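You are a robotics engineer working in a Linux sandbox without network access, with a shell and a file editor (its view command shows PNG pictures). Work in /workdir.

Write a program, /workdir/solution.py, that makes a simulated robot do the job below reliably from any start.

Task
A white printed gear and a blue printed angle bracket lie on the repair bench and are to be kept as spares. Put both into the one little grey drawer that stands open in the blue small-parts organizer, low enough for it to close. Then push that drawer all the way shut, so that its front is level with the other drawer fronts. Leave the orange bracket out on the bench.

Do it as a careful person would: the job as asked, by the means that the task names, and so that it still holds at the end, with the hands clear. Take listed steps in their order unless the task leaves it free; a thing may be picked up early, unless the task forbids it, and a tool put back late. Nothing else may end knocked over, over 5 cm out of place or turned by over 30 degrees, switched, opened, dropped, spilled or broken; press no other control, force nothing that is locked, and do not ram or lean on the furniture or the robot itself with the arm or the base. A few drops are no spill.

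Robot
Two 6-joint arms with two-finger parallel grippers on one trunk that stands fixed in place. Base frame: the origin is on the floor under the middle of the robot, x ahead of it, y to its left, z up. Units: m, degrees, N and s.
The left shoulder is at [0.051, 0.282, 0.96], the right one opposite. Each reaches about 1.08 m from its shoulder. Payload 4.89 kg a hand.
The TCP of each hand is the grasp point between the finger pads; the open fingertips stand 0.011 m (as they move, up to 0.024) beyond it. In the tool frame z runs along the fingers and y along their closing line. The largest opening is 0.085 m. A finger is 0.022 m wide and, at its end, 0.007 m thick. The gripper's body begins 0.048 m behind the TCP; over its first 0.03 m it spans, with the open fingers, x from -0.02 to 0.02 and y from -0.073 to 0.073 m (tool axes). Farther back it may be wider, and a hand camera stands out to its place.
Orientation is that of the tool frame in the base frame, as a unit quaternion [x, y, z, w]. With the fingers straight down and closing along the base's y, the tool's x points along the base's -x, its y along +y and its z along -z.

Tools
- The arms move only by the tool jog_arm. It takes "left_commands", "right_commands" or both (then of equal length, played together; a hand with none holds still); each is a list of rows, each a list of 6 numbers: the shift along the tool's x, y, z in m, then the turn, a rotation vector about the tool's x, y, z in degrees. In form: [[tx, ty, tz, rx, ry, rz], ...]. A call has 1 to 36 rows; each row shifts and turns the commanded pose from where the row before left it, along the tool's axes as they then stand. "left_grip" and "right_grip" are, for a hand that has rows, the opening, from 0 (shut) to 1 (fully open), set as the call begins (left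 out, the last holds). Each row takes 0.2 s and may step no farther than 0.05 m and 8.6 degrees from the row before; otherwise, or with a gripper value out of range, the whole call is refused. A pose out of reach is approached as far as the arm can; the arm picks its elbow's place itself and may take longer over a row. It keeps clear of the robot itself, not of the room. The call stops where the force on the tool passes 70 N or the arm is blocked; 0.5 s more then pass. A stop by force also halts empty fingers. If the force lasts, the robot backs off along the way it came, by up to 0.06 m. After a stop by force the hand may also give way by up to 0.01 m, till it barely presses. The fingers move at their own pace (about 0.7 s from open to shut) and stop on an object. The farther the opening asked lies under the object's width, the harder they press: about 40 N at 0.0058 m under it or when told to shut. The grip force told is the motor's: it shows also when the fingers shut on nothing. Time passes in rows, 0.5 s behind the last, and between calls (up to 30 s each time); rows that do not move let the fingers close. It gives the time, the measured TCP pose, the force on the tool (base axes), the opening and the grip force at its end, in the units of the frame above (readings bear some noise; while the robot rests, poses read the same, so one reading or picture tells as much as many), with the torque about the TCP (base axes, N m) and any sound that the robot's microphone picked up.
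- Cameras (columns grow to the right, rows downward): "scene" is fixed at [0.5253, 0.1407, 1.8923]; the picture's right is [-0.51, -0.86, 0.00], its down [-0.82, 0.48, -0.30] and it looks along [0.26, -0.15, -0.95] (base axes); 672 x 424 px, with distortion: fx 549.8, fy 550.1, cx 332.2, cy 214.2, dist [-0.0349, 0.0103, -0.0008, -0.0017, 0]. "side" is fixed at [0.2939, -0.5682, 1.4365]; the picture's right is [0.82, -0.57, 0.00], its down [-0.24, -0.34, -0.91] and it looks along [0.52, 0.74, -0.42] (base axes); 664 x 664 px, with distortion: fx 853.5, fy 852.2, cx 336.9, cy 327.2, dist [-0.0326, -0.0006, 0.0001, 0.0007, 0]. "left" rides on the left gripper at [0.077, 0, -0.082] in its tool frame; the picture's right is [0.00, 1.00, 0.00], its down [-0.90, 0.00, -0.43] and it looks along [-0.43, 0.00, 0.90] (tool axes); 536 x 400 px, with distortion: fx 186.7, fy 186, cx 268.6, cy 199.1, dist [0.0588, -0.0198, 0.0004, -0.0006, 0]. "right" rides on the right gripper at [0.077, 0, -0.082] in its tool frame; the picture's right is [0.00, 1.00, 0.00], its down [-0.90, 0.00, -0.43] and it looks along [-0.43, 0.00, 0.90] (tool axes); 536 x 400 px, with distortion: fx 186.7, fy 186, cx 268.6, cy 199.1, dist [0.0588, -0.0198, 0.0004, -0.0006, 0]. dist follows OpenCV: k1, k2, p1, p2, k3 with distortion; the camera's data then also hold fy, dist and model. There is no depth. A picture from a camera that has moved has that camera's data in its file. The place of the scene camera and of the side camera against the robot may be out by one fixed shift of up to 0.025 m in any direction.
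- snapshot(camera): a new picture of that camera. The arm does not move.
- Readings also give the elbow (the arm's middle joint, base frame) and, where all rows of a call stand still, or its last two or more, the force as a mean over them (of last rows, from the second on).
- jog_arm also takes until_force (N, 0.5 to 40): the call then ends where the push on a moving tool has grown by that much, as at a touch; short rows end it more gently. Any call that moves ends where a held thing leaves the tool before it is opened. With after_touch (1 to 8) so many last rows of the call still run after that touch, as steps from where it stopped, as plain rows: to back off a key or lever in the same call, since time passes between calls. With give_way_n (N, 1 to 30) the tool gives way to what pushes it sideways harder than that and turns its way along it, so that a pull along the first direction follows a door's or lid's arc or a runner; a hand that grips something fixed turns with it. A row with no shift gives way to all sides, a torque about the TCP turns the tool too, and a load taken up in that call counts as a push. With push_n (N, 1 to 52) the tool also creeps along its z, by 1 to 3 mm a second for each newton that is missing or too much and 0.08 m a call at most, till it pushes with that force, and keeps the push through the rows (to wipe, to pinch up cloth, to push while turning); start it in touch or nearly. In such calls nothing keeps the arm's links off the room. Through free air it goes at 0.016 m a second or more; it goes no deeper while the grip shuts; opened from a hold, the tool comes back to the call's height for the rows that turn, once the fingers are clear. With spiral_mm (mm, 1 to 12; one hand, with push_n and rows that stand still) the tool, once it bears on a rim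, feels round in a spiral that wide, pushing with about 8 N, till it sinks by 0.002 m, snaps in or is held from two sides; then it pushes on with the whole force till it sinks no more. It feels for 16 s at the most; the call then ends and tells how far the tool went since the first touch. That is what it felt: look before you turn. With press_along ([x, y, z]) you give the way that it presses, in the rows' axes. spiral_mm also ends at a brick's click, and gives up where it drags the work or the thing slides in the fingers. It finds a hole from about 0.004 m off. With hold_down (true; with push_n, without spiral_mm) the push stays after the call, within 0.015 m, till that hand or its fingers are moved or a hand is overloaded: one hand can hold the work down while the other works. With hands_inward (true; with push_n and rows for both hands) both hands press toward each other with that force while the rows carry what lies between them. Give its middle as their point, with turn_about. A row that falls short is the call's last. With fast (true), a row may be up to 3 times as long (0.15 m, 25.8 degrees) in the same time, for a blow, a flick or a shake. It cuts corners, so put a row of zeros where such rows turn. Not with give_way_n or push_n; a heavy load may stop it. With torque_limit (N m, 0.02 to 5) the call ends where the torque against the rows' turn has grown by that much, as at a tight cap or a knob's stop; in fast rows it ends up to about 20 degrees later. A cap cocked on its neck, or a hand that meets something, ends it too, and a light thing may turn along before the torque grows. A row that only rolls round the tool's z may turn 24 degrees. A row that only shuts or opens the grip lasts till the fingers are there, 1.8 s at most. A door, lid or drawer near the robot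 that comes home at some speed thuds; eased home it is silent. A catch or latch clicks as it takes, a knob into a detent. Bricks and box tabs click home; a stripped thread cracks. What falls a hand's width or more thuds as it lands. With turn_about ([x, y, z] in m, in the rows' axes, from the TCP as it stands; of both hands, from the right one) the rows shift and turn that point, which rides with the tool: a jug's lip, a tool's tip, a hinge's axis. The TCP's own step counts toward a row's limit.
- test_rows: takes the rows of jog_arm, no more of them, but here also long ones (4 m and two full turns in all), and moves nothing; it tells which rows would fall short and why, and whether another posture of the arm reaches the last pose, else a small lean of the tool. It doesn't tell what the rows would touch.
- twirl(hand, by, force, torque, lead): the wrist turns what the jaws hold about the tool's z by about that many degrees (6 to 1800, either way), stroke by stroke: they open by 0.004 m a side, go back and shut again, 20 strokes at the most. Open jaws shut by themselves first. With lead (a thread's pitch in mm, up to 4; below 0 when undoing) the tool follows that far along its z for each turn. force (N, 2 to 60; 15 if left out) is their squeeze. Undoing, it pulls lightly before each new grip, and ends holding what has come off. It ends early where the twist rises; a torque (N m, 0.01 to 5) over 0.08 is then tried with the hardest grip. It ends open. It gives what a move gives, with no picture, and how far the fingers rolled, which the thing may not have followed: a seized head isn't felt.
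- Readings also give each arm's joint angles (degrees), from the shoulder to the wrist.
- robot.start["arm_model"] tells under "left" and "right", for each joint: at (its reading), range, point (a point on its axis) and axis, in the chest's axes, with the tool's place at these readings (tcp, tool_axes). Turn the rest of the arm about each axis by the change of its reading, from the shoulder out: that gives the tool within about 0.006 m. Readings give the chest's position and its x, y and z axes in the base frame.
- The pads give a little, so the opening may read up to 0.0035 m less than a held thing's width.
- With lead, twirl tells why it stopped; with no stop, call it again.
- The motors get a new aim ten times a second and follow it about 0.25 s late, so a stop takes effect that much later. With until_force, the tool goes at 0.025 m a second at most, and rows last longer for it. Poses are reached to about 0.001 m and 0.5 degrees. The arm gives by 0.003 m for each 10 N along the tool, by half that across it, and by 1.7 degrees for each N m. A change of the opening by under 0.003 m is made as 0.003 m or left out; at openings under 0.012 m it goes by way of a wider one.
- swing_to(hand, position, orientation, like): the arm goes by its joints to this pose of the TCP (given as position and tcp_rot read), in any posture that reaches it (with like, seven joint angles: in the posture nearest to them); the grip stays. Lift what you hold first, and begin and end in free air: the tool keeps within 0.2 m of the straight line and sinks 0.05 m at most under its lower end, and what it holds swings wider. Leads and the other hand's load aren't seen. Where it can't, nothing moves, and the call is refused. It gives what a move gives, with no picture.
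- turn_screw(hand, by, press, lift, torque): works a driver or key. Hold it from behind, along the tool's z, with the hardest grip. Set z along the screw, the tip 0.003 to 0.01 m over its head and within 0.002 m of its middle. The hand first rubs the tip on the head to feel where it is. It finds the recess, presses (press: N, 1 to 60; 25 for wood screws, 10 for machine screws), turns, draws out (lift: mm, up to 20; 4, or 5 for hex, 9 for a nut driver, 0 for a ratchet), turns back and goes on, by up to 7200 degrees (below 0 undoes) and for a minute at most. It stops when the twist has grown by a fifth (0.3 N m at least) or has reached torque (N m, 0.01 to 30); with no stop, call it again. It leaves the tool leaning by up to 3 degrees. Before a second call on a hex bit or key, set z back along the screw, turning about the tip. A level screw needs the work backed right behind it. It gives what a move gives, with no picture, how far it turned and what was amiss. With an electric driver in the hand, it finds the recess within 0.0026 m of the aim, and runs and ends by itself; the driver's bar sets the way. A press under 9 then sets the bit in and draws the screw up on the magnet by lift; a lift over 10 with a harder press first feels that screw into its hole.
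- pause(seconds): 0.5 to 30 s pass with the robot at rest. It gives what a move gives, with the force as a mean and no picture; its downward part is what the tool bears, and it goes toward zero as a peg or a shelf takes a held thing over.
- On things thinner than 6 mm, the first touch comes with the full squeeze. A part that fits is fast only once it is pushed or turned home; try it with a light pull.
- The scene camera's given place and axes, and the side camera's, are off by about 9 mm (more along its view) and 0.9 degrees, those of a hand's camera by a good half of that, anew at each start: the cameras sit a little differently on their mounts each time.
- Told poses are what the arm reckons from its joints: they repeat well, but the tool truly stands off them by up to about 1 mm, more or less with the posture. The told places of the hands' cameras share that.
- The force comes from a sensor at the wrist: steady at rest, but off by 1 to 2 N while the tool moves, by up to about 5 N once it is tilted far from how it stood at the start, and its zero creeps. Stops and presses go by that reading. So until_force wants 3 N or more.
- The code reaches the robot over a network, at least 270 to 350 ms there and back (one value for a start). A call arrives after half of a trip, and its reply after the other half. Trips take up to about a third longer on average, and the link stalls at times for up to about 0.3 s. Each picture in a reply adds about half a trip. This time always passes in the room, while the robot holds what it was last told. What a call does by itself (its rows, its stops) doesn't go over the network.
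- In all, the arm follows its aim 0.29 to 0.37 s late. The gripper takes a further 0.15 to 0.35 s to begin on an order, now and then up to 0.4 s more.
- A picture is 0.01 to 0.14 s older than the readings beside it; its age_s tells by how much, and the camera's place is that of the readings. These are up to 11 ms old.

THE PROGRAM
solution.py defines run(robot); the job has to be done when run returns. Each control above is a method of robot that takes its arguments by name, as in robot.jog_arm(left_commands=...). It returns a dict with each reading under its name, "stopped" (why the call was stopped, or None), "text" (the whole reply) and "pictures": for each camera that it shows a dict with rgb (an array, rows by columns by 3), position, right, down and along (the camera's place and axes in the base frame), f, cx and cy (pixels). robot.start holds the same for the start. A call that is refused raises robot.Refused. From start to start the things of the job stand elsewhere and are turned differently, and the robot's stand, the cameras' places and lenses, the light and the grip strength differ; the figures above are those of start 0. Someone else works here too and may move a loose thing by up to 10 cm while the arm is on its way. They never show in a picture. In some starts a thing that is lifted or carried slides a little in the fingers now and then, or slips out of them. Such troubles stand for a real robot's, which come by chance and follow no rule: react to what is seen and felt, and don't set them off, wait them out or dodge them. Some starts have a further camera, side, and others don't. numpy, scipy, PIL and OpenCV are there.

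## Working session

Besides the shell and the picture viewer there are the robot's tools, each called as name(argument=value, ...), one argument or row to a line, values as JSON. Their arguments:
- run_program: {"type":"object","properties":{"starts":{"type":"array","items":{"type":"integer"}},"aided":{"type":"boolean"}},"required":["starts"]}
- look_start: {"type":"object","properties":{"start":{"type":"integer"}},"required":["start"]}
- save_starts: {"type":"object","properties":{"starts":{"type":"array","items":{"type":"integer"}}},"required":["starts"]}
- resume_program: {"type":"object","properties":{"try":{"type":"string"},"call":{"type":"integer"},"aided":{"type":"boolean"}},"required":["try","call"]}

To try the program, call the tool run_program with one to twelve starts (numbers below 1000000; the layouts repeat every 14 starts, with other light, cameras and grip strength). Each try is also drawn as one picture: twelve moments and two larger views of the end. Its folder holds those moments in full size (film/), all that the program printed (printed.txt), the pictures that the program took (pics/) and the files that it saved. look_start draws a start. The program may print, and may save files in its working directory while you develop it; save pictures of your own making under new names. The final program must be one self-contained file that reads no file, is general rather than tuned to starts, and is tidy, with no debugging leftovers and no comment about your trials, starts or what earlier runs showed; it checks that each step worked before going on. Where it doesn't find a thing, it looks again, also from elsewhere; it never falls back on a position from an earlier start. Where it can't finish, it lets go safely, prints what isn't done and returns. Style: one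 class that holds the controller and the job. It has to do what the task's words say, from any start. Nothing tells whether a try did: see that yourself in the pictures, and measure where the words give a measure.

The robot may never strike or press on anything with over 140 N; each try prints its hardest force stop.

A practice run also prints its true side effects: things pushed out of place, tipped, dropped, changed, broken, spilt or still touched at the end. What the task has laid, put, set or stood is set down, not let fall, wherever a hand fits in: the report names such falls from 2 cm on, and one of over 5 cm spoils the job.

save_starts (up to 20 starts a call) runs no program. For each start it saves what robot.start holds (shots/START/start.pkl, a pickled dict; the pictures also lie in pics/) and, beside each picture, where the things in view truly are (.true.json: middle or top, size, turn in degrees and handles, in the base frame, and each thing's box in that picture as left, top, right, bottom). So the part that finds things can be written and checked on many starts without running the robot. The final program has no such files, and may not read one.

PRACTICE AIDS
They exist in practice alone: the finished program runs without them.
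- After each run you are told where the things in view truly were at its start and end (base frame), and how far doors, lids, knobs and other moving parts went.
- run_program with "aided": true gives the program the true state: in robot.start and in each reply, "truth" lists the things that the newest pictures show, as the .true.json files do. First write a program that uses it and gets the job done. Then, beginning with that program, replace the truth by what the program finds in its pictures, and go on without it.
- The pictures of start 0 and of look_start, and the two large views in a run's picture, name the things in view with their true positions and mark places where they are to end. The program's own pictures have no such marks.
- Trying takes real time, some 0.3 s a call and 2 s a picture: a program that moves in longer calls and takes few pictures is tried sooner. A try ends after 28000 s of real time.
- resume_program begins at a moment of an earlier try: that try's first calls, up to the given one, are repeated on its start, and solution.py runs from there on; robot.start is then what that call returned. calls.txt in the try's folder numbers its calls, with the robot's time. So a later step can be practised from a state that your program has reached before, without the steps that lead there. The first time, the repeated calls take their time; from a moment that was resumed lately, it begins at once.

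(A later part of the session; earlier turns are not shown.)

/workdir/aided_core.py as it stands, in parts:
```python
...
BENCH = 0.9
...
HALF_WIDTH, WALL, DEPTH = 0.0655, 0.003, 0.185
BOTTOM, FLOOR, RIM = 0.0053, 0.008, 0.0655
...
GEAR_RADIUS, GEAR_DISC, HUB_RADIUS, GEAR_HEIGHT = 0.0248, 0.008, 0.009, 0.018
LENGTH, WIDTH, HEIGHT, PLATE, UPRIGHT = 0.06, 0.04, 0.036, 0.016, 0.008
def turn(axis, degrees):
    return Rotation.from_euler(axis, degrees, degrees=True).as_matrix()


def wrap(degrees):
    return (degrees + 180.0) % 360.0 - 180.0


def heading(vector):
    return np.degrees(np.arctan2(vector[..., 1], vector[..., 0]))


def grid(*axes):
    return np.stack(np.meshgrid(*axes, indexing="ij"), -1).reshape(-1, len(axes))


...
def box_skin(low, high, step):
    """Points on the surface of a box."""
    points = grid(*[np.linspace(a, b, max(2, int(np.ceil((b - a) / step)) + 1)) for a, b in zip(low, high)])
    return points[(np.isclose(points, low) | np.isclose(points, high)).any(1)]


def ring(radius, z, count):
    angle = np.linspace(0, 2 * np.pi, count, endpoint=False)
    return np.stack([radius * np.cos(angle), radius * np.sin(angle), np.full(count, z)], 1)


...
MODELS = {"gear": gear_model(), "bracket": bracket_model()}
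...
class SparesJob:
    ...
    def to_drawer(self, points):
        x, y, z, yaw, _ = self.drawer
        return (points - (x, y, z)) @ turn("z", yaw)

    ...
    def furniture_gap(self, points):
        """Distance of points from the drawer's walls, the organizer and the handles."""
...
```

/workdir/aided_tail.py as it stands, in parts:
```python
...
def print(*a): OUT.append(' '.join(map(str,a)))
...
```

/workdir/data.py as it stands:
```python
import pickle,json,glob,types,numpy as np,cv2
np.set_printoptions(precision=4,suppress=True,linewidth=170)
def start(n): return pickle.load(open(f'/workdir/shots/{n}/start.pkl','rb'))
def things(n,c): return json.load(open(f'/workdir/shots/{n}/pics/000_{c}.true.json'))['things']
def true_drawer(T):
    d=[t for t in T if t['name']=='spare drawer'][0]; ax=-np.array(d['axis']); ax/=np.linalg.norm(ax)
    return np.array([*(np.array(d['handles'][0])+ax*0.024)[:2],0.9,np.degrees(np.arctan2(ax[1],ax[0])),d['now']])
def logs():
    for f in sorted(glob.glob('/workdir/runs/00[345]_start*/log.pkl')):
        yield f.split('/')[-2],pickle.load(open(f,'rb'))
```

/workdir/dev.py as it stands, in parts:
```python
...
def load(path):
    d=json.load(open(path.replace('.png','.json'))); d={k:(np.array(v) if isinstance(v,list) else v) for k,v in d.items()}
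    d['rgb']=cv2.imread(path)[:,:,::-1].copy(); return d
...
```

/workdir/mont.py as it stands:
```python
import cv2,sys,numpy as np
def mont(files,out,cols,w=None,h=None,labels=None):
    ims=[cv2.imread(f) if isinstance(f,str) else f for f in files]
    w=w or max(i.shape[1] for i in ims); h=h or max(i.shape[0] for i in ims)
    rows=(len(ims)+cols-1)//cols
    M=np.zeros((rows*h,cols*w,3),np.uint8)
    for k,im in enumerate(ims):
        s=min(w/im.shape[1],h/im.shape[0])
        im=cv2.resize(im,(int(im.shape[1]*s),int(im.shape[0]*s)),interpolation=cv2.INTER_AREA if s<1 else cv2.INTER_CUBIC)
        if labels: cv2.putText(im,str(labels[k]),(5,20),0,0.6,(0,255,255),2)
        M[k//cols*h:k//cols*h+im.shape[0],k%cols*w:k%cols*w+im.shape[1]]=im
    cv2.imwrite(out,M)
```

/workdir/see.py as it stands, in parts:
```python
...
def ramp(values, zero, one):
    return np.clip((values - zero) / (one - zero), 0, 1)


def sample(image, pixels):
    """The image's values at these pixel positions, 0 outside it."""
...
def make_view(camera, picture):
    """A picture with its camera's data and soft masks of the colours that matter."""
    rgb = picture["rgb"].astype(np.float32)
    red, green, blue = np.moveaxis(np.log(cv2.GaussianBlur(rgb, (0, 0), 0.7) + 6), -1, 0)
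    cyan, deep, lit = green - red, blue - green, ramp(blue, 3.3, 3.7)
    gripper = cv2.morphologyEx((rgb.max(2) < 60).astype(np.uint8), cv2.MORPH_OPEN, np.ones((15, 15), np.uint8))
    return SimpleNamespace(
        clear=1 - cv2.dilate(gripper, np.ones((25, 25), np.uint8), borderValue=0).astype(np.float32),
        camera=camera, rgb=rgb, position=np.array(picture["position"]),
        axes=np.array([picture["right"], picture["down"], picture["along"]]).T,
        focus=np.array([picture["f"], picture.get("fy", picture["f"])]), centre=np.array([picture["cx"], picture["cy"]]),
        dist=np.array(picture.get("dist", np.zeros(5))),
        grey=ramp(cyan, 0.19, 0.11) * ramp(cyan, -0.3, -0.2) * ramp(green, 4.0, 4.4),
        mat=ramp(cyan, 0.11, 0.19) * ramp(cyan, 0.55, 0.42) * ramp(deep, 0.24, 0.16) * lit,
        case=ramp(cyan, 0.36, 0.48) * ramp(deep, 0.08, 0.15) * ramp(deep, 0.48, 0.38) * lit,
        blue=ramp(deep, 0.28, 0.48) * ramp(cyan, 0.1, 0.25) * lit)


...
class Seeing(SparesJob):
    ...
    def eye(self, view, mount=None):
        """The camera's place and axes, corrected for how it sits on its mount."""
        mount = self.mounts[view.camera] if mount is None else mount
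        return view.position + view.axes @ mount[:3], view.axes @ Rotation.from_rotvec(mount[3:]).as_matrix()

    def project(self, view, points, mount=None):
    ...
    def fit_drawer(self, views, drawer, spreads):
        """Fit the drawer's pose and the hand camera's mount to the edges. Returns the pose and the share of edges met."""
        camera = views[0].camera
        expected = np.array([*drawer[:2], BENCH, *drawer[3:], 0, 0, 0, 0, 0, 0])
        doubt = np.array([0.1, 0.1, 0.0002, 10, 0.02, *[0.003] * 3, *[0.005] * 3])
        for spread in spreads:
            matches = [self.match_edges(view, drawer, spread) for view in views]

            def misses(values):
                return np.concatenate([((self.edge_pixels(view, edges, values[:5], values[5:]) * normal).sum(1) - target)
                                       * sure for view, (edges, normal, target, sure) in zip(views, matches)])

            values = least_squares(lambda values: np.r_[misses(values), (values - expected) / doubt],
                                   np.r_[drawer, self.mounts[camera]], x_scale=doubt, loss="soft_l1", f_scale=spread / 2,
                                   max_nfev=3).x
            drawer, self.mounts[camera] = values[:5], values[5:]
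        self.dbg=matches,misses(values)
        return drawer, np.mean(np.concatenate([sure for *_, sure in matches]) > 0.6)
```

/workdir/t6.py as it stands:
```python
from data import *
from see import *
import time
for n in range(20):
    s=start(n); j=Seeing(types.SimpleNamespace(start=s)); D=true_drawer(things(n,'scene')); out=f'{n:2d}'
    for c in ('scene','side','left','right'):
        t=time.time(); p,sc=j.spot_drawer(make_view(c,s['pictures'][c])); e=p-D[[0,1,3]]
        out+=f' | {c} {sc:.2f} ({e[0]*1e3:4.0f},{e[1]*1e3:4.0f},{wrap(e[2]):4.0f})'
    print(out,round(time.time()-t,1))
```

View /workdir/v/a.png

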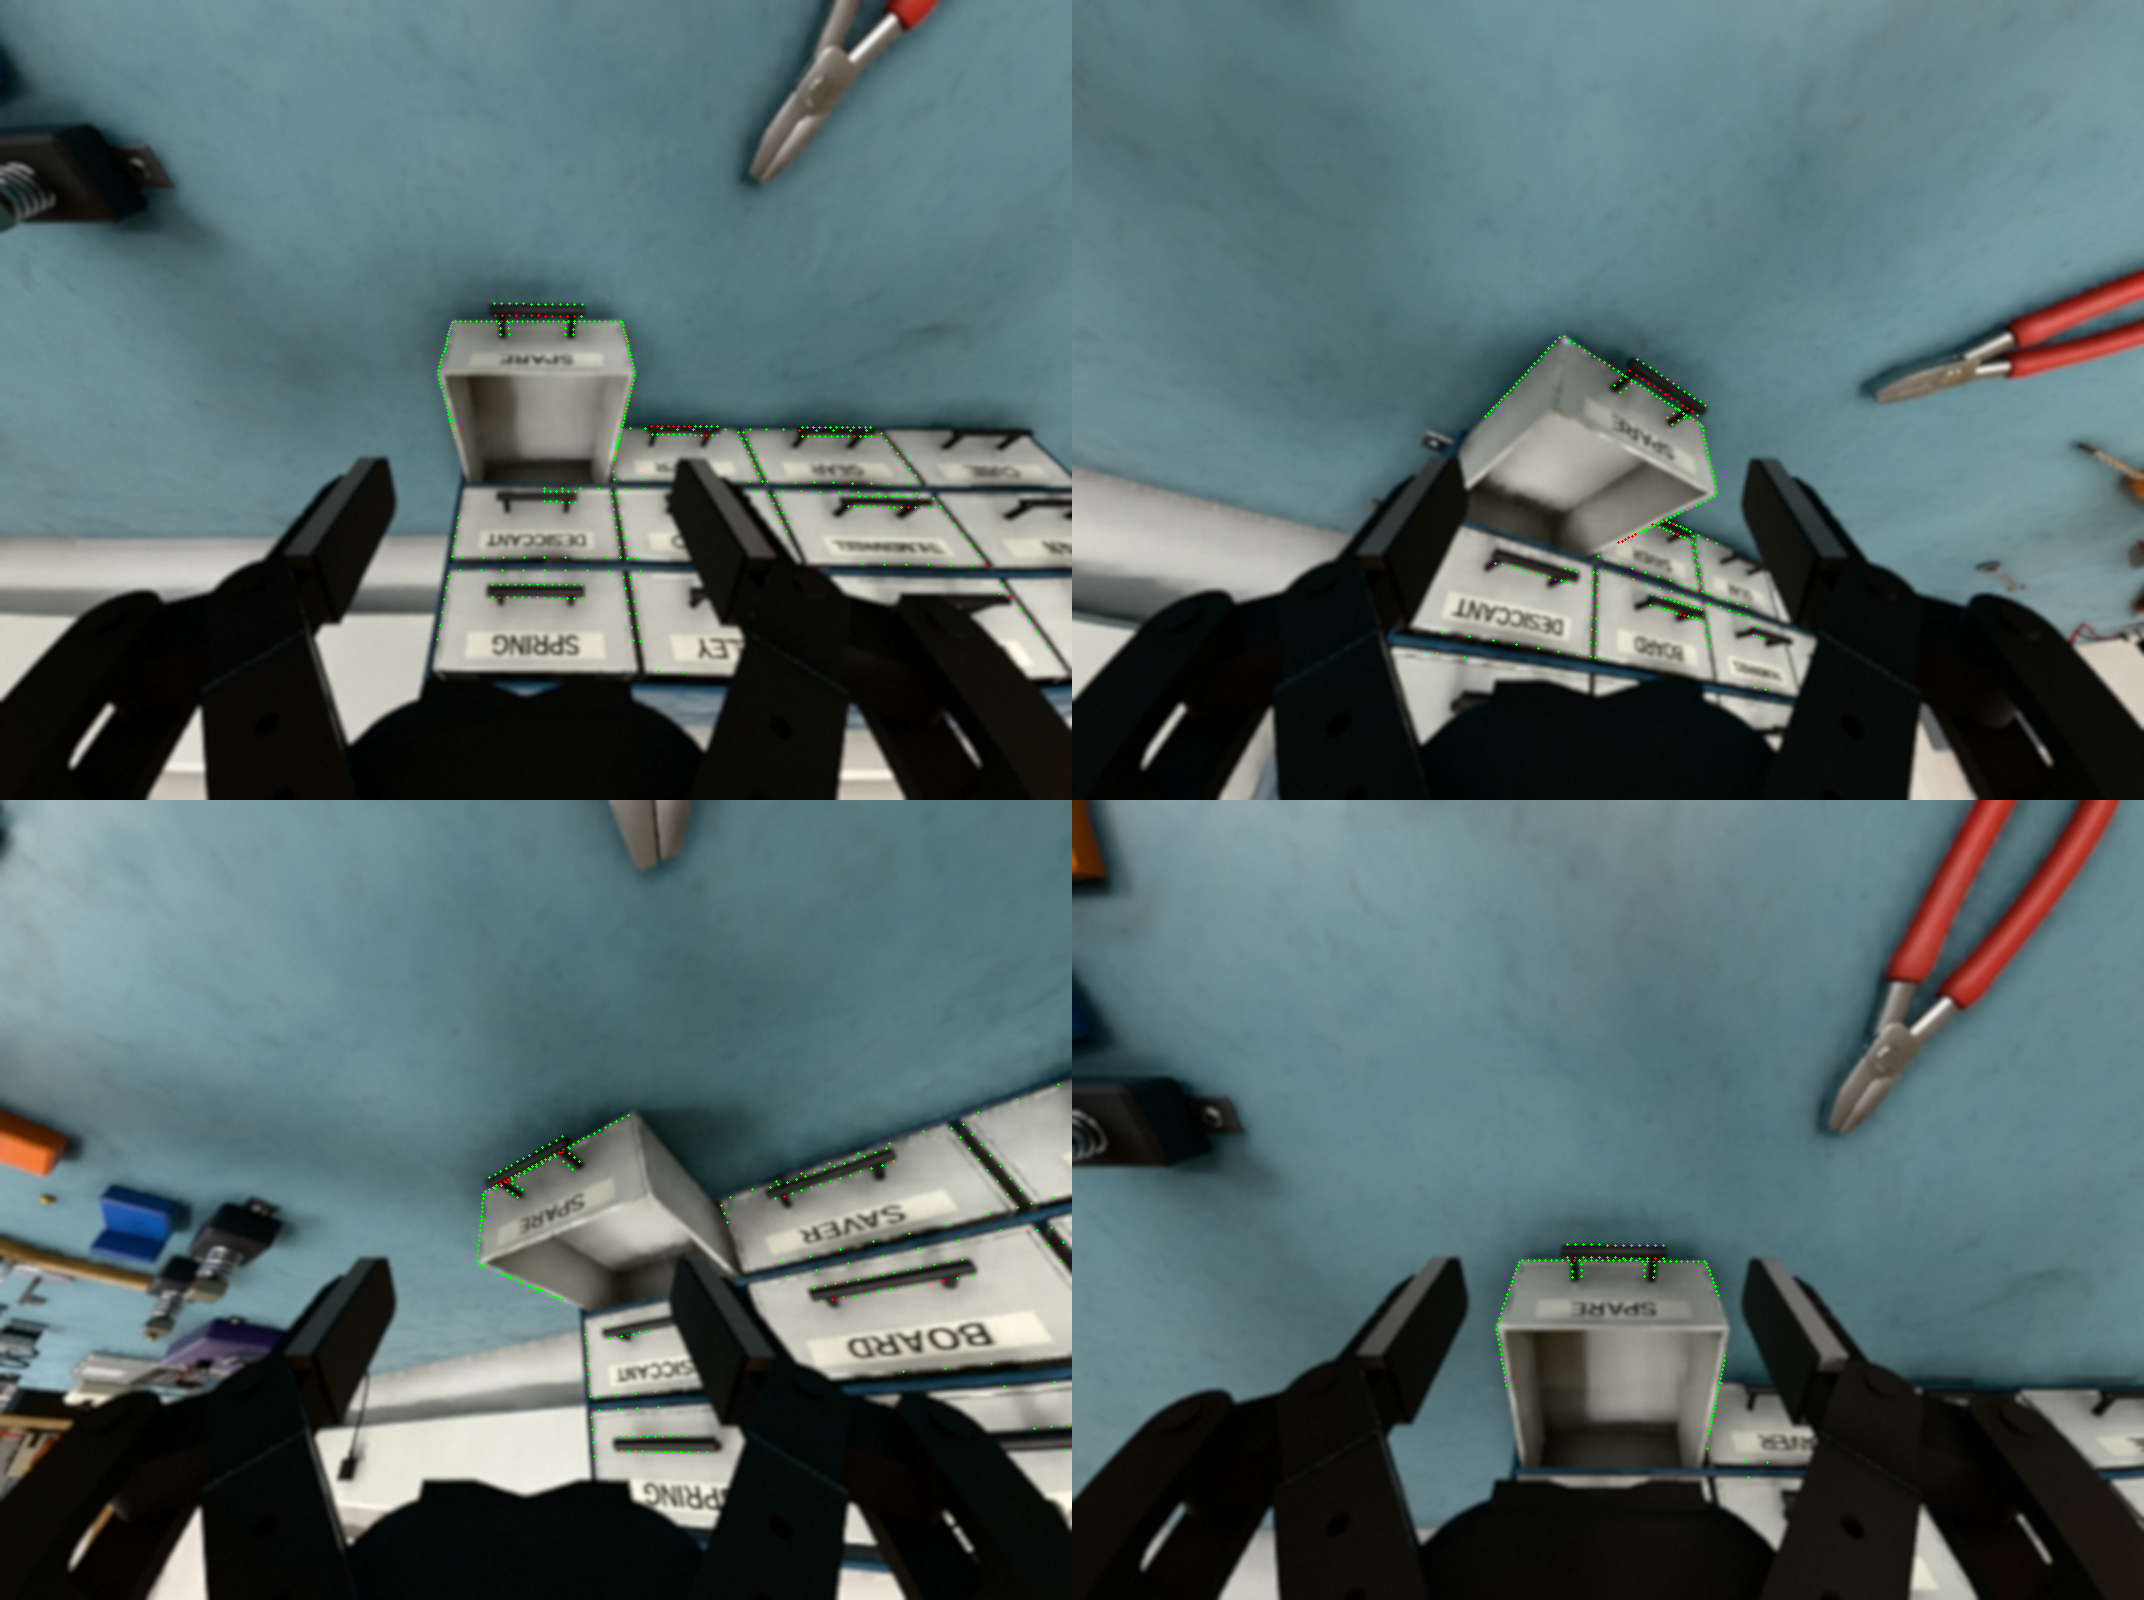

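```bash
cd /workdir
sed -i 's/\*\[0.003\] \* 3, \*\[0.005\] \* 3\]/0.003, 0.003, 0.006, 0.005, 0.005, 0.005]/' see.py
cat >> see.py <<'E'

    def plan_view(self, view, image, middle, half, cell):
        """The image laid onto the level square round this middle, and the places of its cells."""
        steps = np.linspace(-half, half, 2 * round(half / cell) + 1)
        places = (grid(steps, steps, (0,)) + middle).reshape(len(steps), len(steps), 3)
        return sample(image, self.project(view, places)), places

    def toothiness(self, view, middle, half):
        """For each place of a level square: how much a ring of the gear's teeth round it shows in the view."""
        shade, places = self.plan_view(view, np.log(view.rgb[..., 0] + 20), middle, half + 0.028, 0.001)
        x, y = np.mgrid[-28:29, -28:29] * 0.001
        band = np.exp(-0.5 * ((np.hypot(x, y) - GEAR_RADIUS + 0.0025) / 0.0016) ** 2)
        band /= band.sum()
        shade -= cv2.GaussianBlur(shade, (0, 0), 3)
        wave = np.hypot(*[cv2.filter2D(shade, -1, band * f(TEETH * np.arctan2(y, x))) for f in (np.cos, np.sin)])
        score = wave / np.sqrt(np.maximum(cv2.filter2D(shade ** 2, -1, band), 0) + 0.02 ** 2)
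        pale = cv2.blur(self.plan_view(view, view.grey, middle, half + 0.028, 0.001)[0], (25, 25))
        return (score * ramp(pale, 0.2, 0.5))[28:-28, 28:-28], places[28:-28, 28:-28]

    def bore(self, view, middle, half):
        """The same for the dark bore in the gear's pale hub."""
        shade = self.plan_view(view, np.log(view.rgb[..., 0] + 20), middle, half + 0.008, 0.001)[0]
        return (cv2.GaussianBlur(shade, (0, 0), 3.5) - cv2.GaussianBlur(shade, (0, 0), 1.3))[8:-8, 8:-8]

    def spot_gear(self, view, middle, half):
        """The place in the square that looks most like the gear, or None."""
        score, places = self.toothiness(view, np.array([*middle[:2], BENCH + 0.012]), half)
        self.dbg=score.max()
        return places.reshape(-1, 3)[score.argmax()] if score.max() > 0.3 else None

    def fit_gear(self, views, near):
        """The gear as these views show it, or None."""
        levels = [np.array([*near[:2], BENCH + z]) for z in np.arange(0.002, 0.058, 0.002)]
        teeth = np.array([[self.toothiness(view, level, 0.025)[0] for level in levels] for view in views])
        bore = np.array([[self.bore(view, level, 0.025) for level in levels] for view in views])
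        gap = round((GEAR_HEIGHT - GEAR_DISC) / 0.002)
        scores = [(teeth[:, :-gap] + bore[:, gap:]).mean(0), (teeth[:, gap:] + bore[:, gap:]).mean(0)]
        scores = ndimage.gaussian_filter(np.array(scores), (0, 0.7, 0.7, 0.7), mode="nearest")
        rest, level, i, j = np.unravel_index(scores.argmax(), scores.shape)
        self.dbg=scores[0].max(),scores[1].max(),teeth[:, level + rest * gap, i, j],bore[:,level+gap,i,j]
        if np.sort(teeth[:, level + rest * gap, i, j])[-min(2, len(views))] < 0.2:
            return None
        top = levels[level + gap] + (0.001 * i - 0.025, 0.001 * j - 0.025, 0)
        model = MODELS["gear"]
        return dict(name="gear", model=model, rest=rest, axes=model["rests"][rest]["turn"],
                    origin=top - (0, 0, 0 if rest else GEAR_HEIGHT))
E
sed -i 's/^POST_APART, POST_RADIUS = .*/POST_APART, POST_RADIUS, TEETH = 0.0234, 0.003, 16/' see.py
cat > t8.py <<'E'
from data import *
from see import *
import time,sys,os
def calibrated():
    if os.path.exists('v/cal.pkl'): C=pickle.load(open('v/cal.pkl','rb'))
    else: C={}
    for name,L in logs():
        j=Seeing(types.SimpleNamespace(start=start(0))); E=[e for e in L if e['tag']=='drawer']
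        if name not in C:
            d,_=j.fit_drawer([make_view(e['cam'],e['pic']) for e in E],true_drawer(E[0]['truth']),[8]*2+[5]*3+[3]*3+[2]*3+[1.2]*4); C[name]=d,j.mounts
            pickle.dump(C,open('v/cal.pkl','wb'))
        j.drawer,j.mounts=C[name]
        yield name,L,j
def groups(L,tag):
    G=[];prev=None
    for e in L:
        if e['tag']==tag:
            if prev!=tag: G.append([])
            G[-1].append(e)
        prev=e['tag']
    return G
def true_of(E,name):
    for e in E:
        T=[t for t in e['truth'] if t['name']==name]
        if T: return T
if __name__=='__main__':
  for name,L,j in calibrated():
    for E in groups(L,'gear')+groups(L,'inside')[:1]+groups(L,'bracket')[:1]:
        V=[make_view(e['cam'],e['pic']) for e in E]; T=true_of(E,'printed gear'); t=time.time()
        c=np.array(T[0]['centre']) if T else np.zeros(3)
        mid=c+(0.05,-0.04,0) if E[0]['tag']!='bracket' else V[0].position
        s=j.spot_gear(V[0],mid,0.2); out=f"{name[4:]:8s}{E[0]['tag']:7s} spot {j.dbg:.2f} {None if s is None else ((s-c)*1e3).round()[:2]}"
        if s is not None and E[0]['tag']=='gear':
            g=j.fit_gear(V,s); out+=f" {g and (int(g['rest']),((g['origin']+(0,0,0.009)-c)*1e3).round(1).tolist())} {j.dbg[0]:.2f} {j.dbg[1]:.2f} {j.dbg[2].round(2)} {j.dbg[3].round(2)} {time.time()-t:.1f}"
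        print(out)
E
python3 t8.py
```

```text
start0  gear    spot 0.55 [-3.  0.] (0, [-1.0, -1.0, 0.0]) 1.06 0.86 [0.54 0.53 0.54 0.28] [0.64 0.92 0.73 0.85] 0.8
start0  inside  spot 0.42 [ 3. -1.]
start0  bracket spot 0.27 None
start1  gear    spot 0.56 [ 2. -2.] (0, [1.0, 0.0, 0.0]) 1.20 0.99 [0.52 0.54 0.54 0.51] [0.72 0.86 0.98 0.99] 0.9
start1  gear    spot 0.55 [ 2. -2.] (0, [1.0, -1.0, 0.0]) 1.20 1.00 [0.51 0.54 0.54 0.49] [0.72 0.98 0.94 0.95] 0.8
start1  inside  spot 0.43 [2. 3.]
start1  bracket spot 0.21 None
start13 gear    spot 0.53 [-1. -2.] (0, [1.0, 0.0, 0.0]) 0.87 0.70 [0.5  0.48 0.51 0.53] [0.34 0.47 0.51 0.8 ] 0.9
start13 inside  spot 0.43 [3. 3.]
start13 bracket spot 0.19 None
start2  gear    spot 0.56 [-2. -1.] (0, [-1.0, -1.0, 0.0]) 0.95 0.75 [0.49 0.54 0.51 0.49] [0.42 0.67 0.65 0.73] 0.9
start2  inside  spot 0.42 [ 4. -1.]
start2  bracket spot 0.28 None
start3  gear    spot 0.53 [-2.  0.] (0, [0.0, 0.0, 0.0]) 0.82 0.68 [0.48 0.5  0.4  0.46] [0.36 0.55 0.37 0.74] 0.8
start3  gear    spot 0.51 [-2.  0.] (0, [0.0, 0.0, 0.0]) 0.84 0.71 [0.45 0.43 0.49 0.45] [0.34 0.48 0.55 0.72] 0.8
start3  inside  spot 0.42 [5. 2.]
start3  bracket spot 0.22 None
start4  gear    spot 0.55 [-1.  1.] (0, [1.0, 1.0, 0.0]) 1.14 0.96 [0.53 0.42 0.48 0.49] [0.66 0.93 0.71 1.18] 0.8
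start4  inside  spot 0.45 [5. 0.]
start4  bracket spot 0.22 None
start6  gear    spot 0.57 [-1. -1.] (0, [1.0, -1.0, 0.0]) 1.07 0.92 [0.54 0.53 0.49 0.43] [0.53 0.8  0.74 0.96] 0.9
start6  inside  spot 0.40 [6. 0.]
start6  bracket spot 0.26 None
start7  gear    spot 0.56 [-2.  0.] (0, [-1.0, 1.0, 0.0]) 1.05 0.94 [0.51 0.39 0.47 0.53] [0.53 0.6  0.73 1.2 ] 0.8
start7  inside  spot 0.29 None
start7  bracket spot 0.27 None
start10 gear    spot 0.55 [-1. -2.] (0, [0.0, -1.0, 0.0]) 0.89 0.71 [0.52 0.52 0.55 0.48] [0.43 0.51 0.56 0.65] 0.8
start10 inside  spot 0.38 [ 6. -1.]
start10 bracket spot 0.24 None
start11 gear    spot 0.57 [-2.  0.] (0, [0.0, 1.0, 0.0]) 0.98 0.78 [0.53 0.5  0.53 0.5 ] [0.44 0.62 0.67 0.85] 0.8
start11 gear    spot 0.55 [-2.  0.] (0, [0.0, 1.0, 0.0]) 0.96 0.75 [0.53 0.53 0.5  0.48] [0.44 0.67 0.67 0.77] 0.9
start11 gear    spot 0.56 [-2.  0.] (0, [0.0, 1.0, 0.0]) 0.94 0.75 [0.52 0.47 0.52 0.51] [0.38 0.57 0.66 0.85] 0.9
start11 inside  spot 0.40 [5. 1.]
start11 bracket spot 0.20 None
start12 gear    spot 0.57 [0. 0.] (0, [1.0, 0.0, 0.0]) 0.96 0.75 [0.52 0.5  0.54 0.48] [0.47 0.65 0.65 0.71] 0.8
start12 gear    spot 0.56 [0. 0.] (0, [1.0, 0.0, 2.0]) 0.90 0.74 [0.54 0.55 0.56 0.18] [0.43 0.66 0.63 0.7 ] 0.8
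start12 inside  spot 0.35 [6. 1.]
start12 bracket spot 0.27 None
start20 gear    spot 0.55 [-3.  1.] (0, [-1.0, 1.0, 0.0]) 0.99 0.80 [0.53 0.51 0.54 0.23] [0.52 0.79 0.7  0.8 ] 0.9
start20 inside  spot 0.41 [5. 0.]
start20 bracket spot 0.27 None
start21 gear    spot 0.56 [-1. -1.] (0, [1.0, 0.0, -2.0]) 0.99 0.86 [0.45 0.46 0.47 0.28] [0.43 0.67 0.62 1.29] 0.9
start21 inside  spot 0.36 [7. 0.]
start21 bracket spot 0.28 None
start3  gear    spot 0.55 [-2.  0.] (0, [0.0, 0.0, 0.0]) 0.86 0.68 [0.51 0.52 0.46 0.48] [0.37 0.61 0.41 0.7 ] 0.8
start3  inside  spot 0.37 [6. 0.]
start3  bracket spot 0.22 None
start5  gear    spot 0.54 [-2.  1.] (0, [0.0, 1.0, 0.0]) 1.12 0.92 [0.52 0.54 0.48 0.34] [0.64 0.92 0.74 1.09] 0.9
start5  gear    spot 0.56 [-2.  1.] (0, [0.0, 2.0, 0.0]) 1.04 0.89 [0.52 0.45 0.5  0.18] [0.6  0.78 0.83 1.08] 0.8
start5  inside  spot 0.42 [3. 1.]
start5  bracket spot 0.23 None
start8  gear    spot 0.55 [-2. -2.] (0, [0.0, -1.0, 0.0]) 0.95 0.77 [0.51 0.47 0.51 0.48] [0.44 0.58 0.73 0.77] 0.9
start8  gear    spot 0.54 [-2. -2.] (0, [-1.0, -1.0, 2.0]) 0.97 0.77 [0.51 0.56 0.57 0.38] [0.44 0.67 0.82 0.64] 0.8
start8  inside  spot 0.43 [ 4. -2.]
start8  bracket spot 0.23 None
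start9  gear    spot 0.52 [-2. -1.] (0, [0.0, -1.0, 0.0]) 0.97 0.83 [0.5  0.51 0.45 0.42] [0.5  0.8  0.63 0.79] 0.8
start9  gear    spot 0.52 [-2. -1.] (0, [0.0, 0.0, 0.0]) 0.99 0.80 [0.51 0.51 0.47 0.47] [0.47 0.7  0.73 0.87] 0.8
start9  gear    spot 0.40 [4. 1.] (0, [-0.0, 0.0, 0.0]) 0.68 0.48 [0.35 0.35 0.42 0.45] [0.43 0.49 0.51 0.53] 0.9
start9  inside  spot 0.29 None
start9  bracket spot 0.22 None
```

```bash
cd /workdir && python3 - <<'E'
s=open('see.py').read()
a=s.index("    def spot_gear("); b=s.index("    def fit_gear(")
s=s[:a]+'''    def blobs(self, name, view, middle, half):
        """Places where the view shows a patch of the thing's colour and size, the likeliest first."""
        image, inner, outer = (view.grey, 0.018, 0.034) if name == "gear" else (view.blue, 0.014, 0.062)
        plan, places = self.plan_view(view, image, np.array([*middle[:2], BENCH + 0.012]), half, 0.003)
        radius = np.hypot(*np.mgrid[-23:24, -23:24]) * 0.003
        core, rim = radius < inner, np.abs(radius - outer) < 0.004
        score = cv2.filter2D(plan, -1, core / core.sum() - 1.3 * rim / rim.sum(), borderType=cv2.BORDER_CONSTANT)
        found = []
        while score.max() > 0.45 and len(found) < 5:
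            near = np.linalg.norm(places - places.reshape(-1, 3)[score.argmax()], axis=-1) < 0.04
            found.append((score.max(), places[near & (score > 0.9 * score.max())].mean(0)))
            score[near] = 0
        return found

'''+s[b:]
s=s.replace("def fit_gear(self, views, near):","def fit_gear(self, views, near, half):").replace("level, 0.025)","level, half)").replace("(0.001 * i - 0.025, 0.001 * j - 0.025, 0)","(0.001 * i - half, 0.001 * j - half, 0)")
s+='''
    def blue_outline(self, view, middle, half, ways):
        """How far the blue patch reaches each way on the plane through the middle, and where that is seen freely."""
        blue, places = self.plan_view(view, view.blue, middle, half, 0.0007)
        labels, count = ndimage.label(blue > 0.45)
        sizes = np.bincount(labels.ravel(), minlength=2)[1:]
        if sizes.max() < 600:
            return None
        places = places[labels == 1 + sizes.argmax()]
        reach = places @ ways.T
        beyond = places[reach.argmax(0)] + 0.003 * ways
        sight = np.linspace(beyond, np.broadcast_to(self.eye(view)[0], beyond.shape), 100)
        free = (sample(view.clear, self.project(view, beyond)) > 0.9) & (self.furniture_gap(sight).min(0) > 0.0015)
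        return self.eye(view)[0], reach.max(0), free

    def fit_bracket(self, views, near, half):
        """The bracket as these views show it, or None."""
        middle, ways, model = np.array([*near[:2], BENCH + 0.022]), ring(1, 0, 24), MODELS["bracket"]
        outlines = [self.blue_outline(view, middle, half + 0.05, ways) for view in views]
        outlines = [outline for outline in outlines if outline is not None]
        if len(outlines) < 2:
            return None
        eyes, reach, free = map(np.array, zip(*outlines))
        floor = self.support(near)

        def pose(values, rest):
            axes = Rotation.from_rotvec([*values[4:], 0]).as_matrix() @ turn("z", np.degrees(values[3])) @ rest["turn"]
            return axes, values[:3] - (0, 0, (model["corners"] @ axes[2]).min())

        def misses(values, rest):
            axes, origin = pose(values, rest)
            rays = model["core"] @ axes.T + origin - eyes[:, None]
            scale = (middle[2] - eyes[:, None, 2:]) / rays[..., 2:]
            miss = ((eyes[:, None] + rays * scale) @ ways.T + FILLET * scale).max(1) - reach
            return np.r_[np.where(free, miss, np.minimum(miss, 0)).ravel() / 0.001, (values[2] - floor) / 0.001, values[4:] / 0.03]

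        centre = 2 * (reach @ ways).mean(0)[:2] / len(ways)
        fits = [(least_squares(misses, [*centre, floor, yaw, 0, 0], args=(rest,), loss="soft_l1", max_nfev=12,
                               x_scale=[0.01] * 3 + [0.3] * 3), index)
                for index, rest in enumerate(model["rests"]) for yaw in np.radians(np.arange(0, 360, 60))]
        best, rest = min(fits, key=lambda fit: fit[0].cost)
        self.dbg=[round(min(f.cost for f,i in fits if i==k),1) for k in range(5)],free.sum(),np.abs(best.fun[:-3]).mean()
        if best.cost > 1.5 * free.sum():
            return None
        axes, origin = pose(best.x, model["rests"][rest])
        return dict(name="bracket", model=model, rest=rest, axes=axes, origin=origin)

    def in_drawer(self, point):
        x, y, z = self.to_drawer(np.asarray(point))
        return 0 < x < DEPTH and abs(y) < HALF_WIDTH

    def support(self, point):
        """The height of what a thing at this place would lie on."""
        return self.drawer[2] + FLOOR * self.in_drawer(point)

FILLET=0.002
def _core(r):
    plate = (-LENGTH / 2+r, -WIDTH / 2+r, r), (LENGTH / 2-r, WIDTH / 2-r, PLATE-r)
    wall = (LENGTH / 2 - UPRIGHT+r, -WIDTH / 2+r, PLATE), (LENGTH / 2-r, WIDTH / 2-r, HEIGHT-r)
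    return np.vstack([box_skin(*plate, 1), box_skin(*wall, 1)])
MODELS['bracket']['core']=_core(FILLET)
'''
open('see.py','w').write(s)
E
cat > t9.py <<'E'
from t8 import *
import see
if len(sys.argv)>1: see.FILLET=float(sys.argv[1]); MODELS['bracket']['core']=see._core(see.FILLET)
for name,L,j in calibrated():
    for E in groups(L,'bracket'):
        V=[make_view(e['cam'],e['pic']) for e in E]; t=time.time()
        B=j.blobs('bracket',V[0],V[0].position,0.3); 
        b=j.fit_bracket(V,B[0][1],0.025)
        T=min(true_of(E,'printed bracket'),key=lambda t:np.linalg.norm(np.array(t['centre'])-B[0][1])); c=np.array(T['centre'])
        out=f"{name[4:]:8s} blobs {[round(float(x[0]),2) for x in B]} {((B[0][1]-c)*1e3).round()[:2]}"
        if b: out+=f" rest {b['rest']} err {((b['origin']+b['axes'][:,2]*0.018-c)*1e3).round(1)} {wrap(heading(b['axes'][:,0])-T['yaw']):.1f} tilt {np.degrees(np.arccos(b['axes'][2,2])):.1f}/{T['tilt']}"
        print(out,np.array(j.dbg[0]),j.dbg[1],f"{j.dbg[2]:.2f} {time.time()-t:.1f}")
E
python3 t9.py
```

```text
start0   blobs [1.0, 0.85] [ 1. -1.] rest 0 err [ 0.3 -1.8 -2. ] -0.5 tilt 4.7/3 [  8.8  95.2 114.7  85.9 171.2] 73 0.23 0.2
start1   blobs [1.0, 0.79] [ 0. -1.] rest 0 err [ 1.  -0.5 -1.1] 0.0 tilt 1.4/0 [ 22.5 197.7 192.   81.8 105.8] 89 0.57 0.2
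start13  blobs [1.0, 0.86] [5. 5.] rest 0 err [ 0.8  0.3 -2.5] -0.0 tilt 2.2/0 [ 30.9 188.4 205.2  90.9  94. ] 96 0.68 0.2
start2   blobs [1.0, 0.82] [4. 3.] rest 0 err [-0.1 -0.9 -3.1] 0.6 tilt 1.4/0 [ 38.4 160.2 195.   95.5 107.7] 91 0.79 0.3
start3   blobs [1.0, 0.69] [-1.  1.] rest 0 err [ 0.2  0.8 -1.1] -0.1 tilt 3.6/0 [ 38.2 164.5 226.3  93.8 124.1] 96 0.79 0.2
start4   blobs [1.0, 0.76] [1. 3.] rest 0 err [ 1.3  0.7 -1.4] -0.9 tilt 1.3/0 [ 25.  195.6 209.6  93.   98.3] 96 0.59 0.2
start6   blobs [1.0, 0.86] [-1. -1.] rest 0 err [ 2.8 -1.9 -3.5] -1.1 tilt 4.2/0 [ 38.8 223.8 218.2  82.7 204.9] 96 0.72 0.2
start7   blobs [1.0] [-2.  0.] rest 0 err [ 0.3  0.9 -3. ] 0.1 tilt 3.4/0 [ 65.3 262.1 235.4 100.7 124.7] 96 1.12 0.2
start10  blobs [1.0] [ 0. -4.] rest 0 err [ 0.8 -1.1 -3.4] -0.5 tilt 2.9/0 [ 41.6 201.3 198.2  86.9 103.1] 88 0.81 0.2
start11  blobs [1.0, 0.68] [-1.  1.] rest 0 err [ 0.2  0.8 -1.8] -0.1 tilt 0.9/0 [ 35.6 217.2 219.   85.9 111. ] 90 0.74 0.2
start12  blobs [1.0, 0.72] [ 2. -3.] rest 0 err [ 1.5  0.  -2.2] 0.7 tilt 1.3/0 [ 38.9 210.4 167.4  95.3 102.6] 90 0.79 0.3
start20  blobs [1.0, 0.96] [-2.  1.] rest 0 err [ 0.4  1.4 -0.3] -0.4 tilt 3.5/0 [ 39.7 231.  241.4  99.2 265.2] 90 0.76 0.2
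start21  blobs [1.0] [-0. -1.] rest 0 err [ 1.6  0.2 -4.2] 0.5 tilt 2.7/0 [ 41.1 226.4 217.7  84.3 118.5] 90 0.77 0.3
start3   blobs [1.0, 0.64] [-1.  1.] rest 0 err [ 0.1  0.5 -1.1] -0.0 tilt 3.6/0 [ 34.8 251.2 197.7  91.5 117.3] 90 0.72 0.3
start5   blobs [1.0, 0.63] [-0.  2.] rest 0 err [-0.   1.4 -1.2] -0.3 tilt 0.7/0 [ 26.  188.2 202.5  92.1 119. ] 90 0.62 0.3
start8   blobs [1.0] [-1. -2.] rest 0 err [-0.3 -1.  -1.7] 0.5 tilt 2.4/0 [ 45.8 257.7 231.1  91.9 123.6] 90 0.89 0.2
start9   blobs [1.0, 0.91] [-2. -1.] rest 0 err [ 0.3 -0.4 -2.1] -0.6 tilt 1.1/0 [ 39.1 252.6 260.6  86.9 122.8] 94 0.82 0.3
```

```bash
cd /workdir && cat > t10.py <<'E'
from t8 import *
from mont import mont
ways=ring(1,0,24); S=[]; ims=[]
for name,L,j in calibrated():
    for E in groups(L,'bracket'):
        V=[make_view(e['cam'],e['pic']) for e in E]
        B=j.blobs('bracket',V[0],V[0].position,0.3)
        T=min(true_of(E,'printed bracket'),key=lambda t:np.linalg.norm(np.array(t['centre'])-B[0][1])); c=np.array(T['centre'])
        if len(B)>1 and len(ims)<4: print(name,[(b[1]-c).round(3) for b in B])
        if T['tilt']: continue
        mid=np.array([*c[:2],0.922]); S.append((mid,T['yaw'],*map(np.array,zip(*[j.blue_outline(v,mid,0.075,ways) for v in V]))))
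        if len(ims)<8 and name[-1] in '25':
            for v in V: ims.append(cv2.resize(j.plan_view(v,v.rgb,mid,0.06,0.0004)[0][:,:,::-1].astype(np.uint8),(300,300)))
mont(ims,'v/a.png',4)
def res(p):
    Ln,W,H,P,U,r,b=p[:7]; out=[]
    plate=(-Ln/2+r,-W/2+r,r),(Ln/2-r,W/2-r,P-r); wall=(Ln/2-U+r,-W/2+r,P),(Ln/2-r,W/2-r,H-r)
    core=np.vstack([grid(*zip(*plate)),grid(*zip(*wall))])
    for k,(mid,yaw,eyes,reach,free) in enumerate(S):
        rays=core@turn('z',yaw).T+(mid[0]+p[7+2*k],mid[1]+p[8+2*k],0.9)-eyes[:,None]; scale=(mid[2]-eyes[:,None,2:])/rays[...,2:]
        out.append((((eyes[:,None]+rays*scale)@ways.T+(r+b)*scale).max(1)-reach)[free])
    return np.concatenate(out+[(p[:3]-(0.06,0.04,0.036))*10])*1e3
r=least_squares(res,[0.06,0.04,0.036,0.016,0.008,0.002,0]+[0]*2*len(S),x_scale=0.001,loss='soft_l1'); print(r.x[:7]*1e3,np.abs(r.fun).mean())
E
python3 t10.py
```

```text
003_start0 [array([ 0.001, -0.001, -0.008]), array([ 0.023,  0.007, -0.008])]
004_start1 [array([ 0.   , -0.001, -0.006]), array([ 0.024,  0.01 , -0.006])]
004_start13 [array([ 0.005,  0.005, -0.006]), array([ 0.025,  0.022, -0.006])]
004_start2 [array([ 0.004,  0.003, -0.006]), array([ 0.028,  0.015, -0.006])]
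[59.9153 40.0072 36.6278 16.8889  6.9379  3.814  -0.4873] 0.5500422657683055
```

View /workdir/v/a.png

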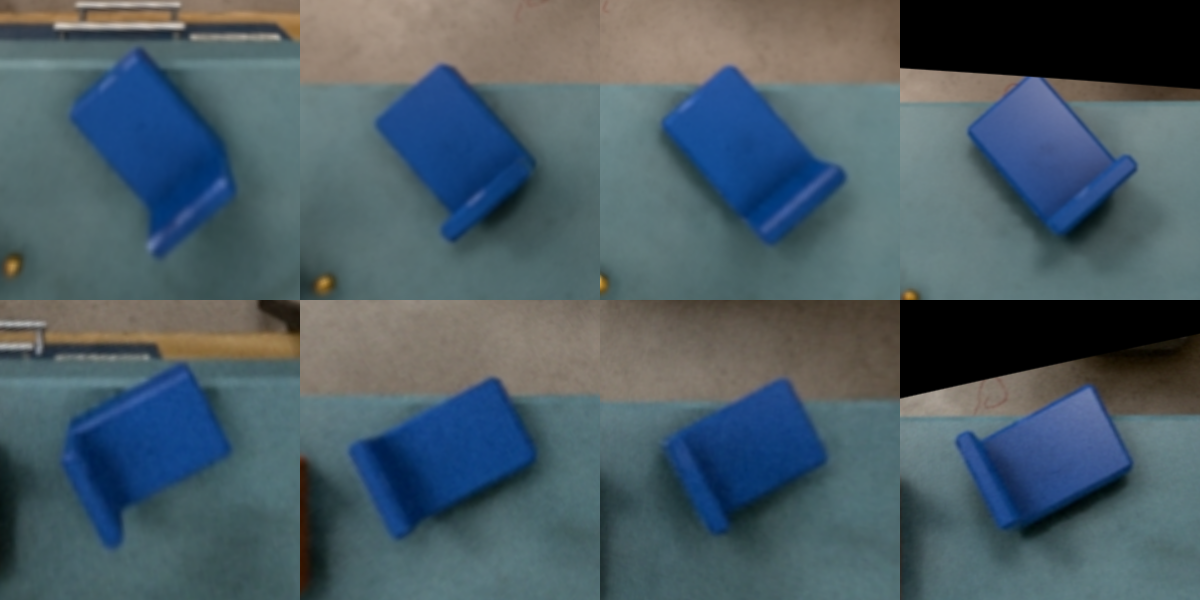

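```bash
cd /workdir && python3 - <<'E'
s=open('see.py').read()
s=s.replace("blue=ramp(deep, 0.28, 0.48) * ramp(cyan, 0.1, 0.25) * lit","blue=ramp(deep, 0.26, 0.44) * ramp(cyan, -0.2, -0.05) * lit")
s=s.replace('''            near = np.linalg.norm(places - places.reshape(-1, 3)[score.argmax()], axis=-1) < 0.04
            found.append((score.max(), places[near & (score > 0.9 * score.max())].mean(0)))
            score[near] = 0
''','''            labels = ndimage.label(score > 0.7 * score.max())[0]
            place = places[labels == labels.ravel()[score.argmax()]].mean(0)
            found.append((score.max(), place))
            score[(labels == labels.ravel()[score.argmax()]) | (np.linalg.norm(places - place, axis=-1) < 0.045)] = 0
''')
s=s.replace("FILLET=0.002","FILLET=0.003")
open('see.py','w').write(s)
E
python3 t10.py; python3 t9.py
```

```text
003_start0 [array([ 0.   , -0.002, -0.008]), array([ 0.165, -0.226, -0.008])]
[60.0169 39.9364 37.1086 17.0261  7.8938  3.7984 -0.2037] 0.5265811642250571
start0   blobs [1.0, 0.46] [ 0. -2.] rest 0 err [-0.5 -1.3  0.1] -0.4 tilt 4.7/3 [  6.6  87.4  97.5  73.1 157.8] 72 0.24 0.2
start1   blobs [1.0] [-0. -1.] rest 0 err [ 1.  -0.6  0.4] -0.1 tilt 0.6/0 [  6.7 192.4 179.6  91.7  94.5] 89 0.29 0.2
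start13  blobs [1.0] [5. 4.] rest 0 err [ 0.8  0.2 -0.4] 0.1 tilt 0.9/0 [ 12.7 199.6 220.   86.4  72.1] 96 0.43 0.2
start2   blobs [1.0] [4. 3.] rest 0 err [-0.2 -0.9 -1.2] 0.2 tilt 0.6/0 [ 18.9 171.  207.   88.7  90. ] 91 0.53 0.2
start3   blobs [1.0] [-1.  0.] rest 0 err [-0.   0.7  0.9] -0.5 tilt 2.7/0 [ 17.8 149.8 218.   91.2 109.2] 96 0.52 0.3
start4   blobs [1.0] [1. 3.] rest 0 err [1.3 0.8 0.2] -0.9 tilt 1.4/0 [ 15.  193.8 181.7  93.7  84.4] 96 0.48 0.3
start6   blobs [1.0] [-1. -1.] rest 0 err [ 1.2 -1.1 -1.1] -0.6 tilt 2.1/0 [ 20.2 209.9 206.8  64.6 191. ] 96 0.51 0.3
start7   blobs [1.0] [-2. -0.] rest 0 err [-0.2  1.2 -0.3] 0.1 tilt 3.8/0 [ 34.6 263.4 233.7  97.2 115.4] 90 0.75 0.3
start10  blobs [1.0] [ 1. -4.] rest 0 err [ 0.6 -1.  -1.2] -0.6 tilt 1.7/0 [ 21.  212.5 199.5  74.2  81.1] 88 0.54 0.3
start11  blobs [1.0] [-1.  1.] rest 0 err [0.1 0.7 0.1] -0.1 tilt 0.5/0 [ 14.4 197.3 191.6  85.4  94.9] 90 0.41 0.2
start12  blobs [1.0] [ 3. -3.] rest 0 err [ 1.5 -0.  -0.2] 0.5 tilt 0.6/0 [ 18.3 145.1 171.7  95.9  85.1] 90 0.52 0.3
start20  blobs [1.0, 0.78] [-3.  1.] rest 0 err [-0.5  1.7  1.1] 0.1 tilt 2.4/0 [ 29.6 217.4 233.9  80.7 269.2] 90 0.66 0.2
start21  blobs [1.0] [-0. -1.] rest 0 err [ 1.5  0.1 -2.1] 0.1 tilt 2.2/0 [ 21.7 236.5 202.6  85.2 102.5] 90 0.53 0.3
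start3   blobs [1.0] [-1. -0.] rest 0 err [-0.   0.5  0.7] -0.6 tilt 2.9/0 [ 16.3 183.3 194.   97.2 108.4] 90 0.46 0.3
start5   blobs [1.0] [-0.  1.] rest 0 err [-0.2  1.3  0.3] 0.0 tilt 0.4/0 [ 12.  177.  189.8  93.   89.6] 90 0.37 0.3
start8   blobs [1.0] [-1. -3.] rest 0 err [-0.4 -1.   0.1] 0.3 tilt 1.5/0 [ 25.7 256.6 227.5  91.  107. ] 90 0.62 0.3
start9   blobs [1.0] [-1. -1.] rest 0 err [ 0.2 -0.4 -0.1] -0.6 tilt 1.1/0 [ 20.  226.6 201.5  85.  102.3] 93 0.54 0.3
```

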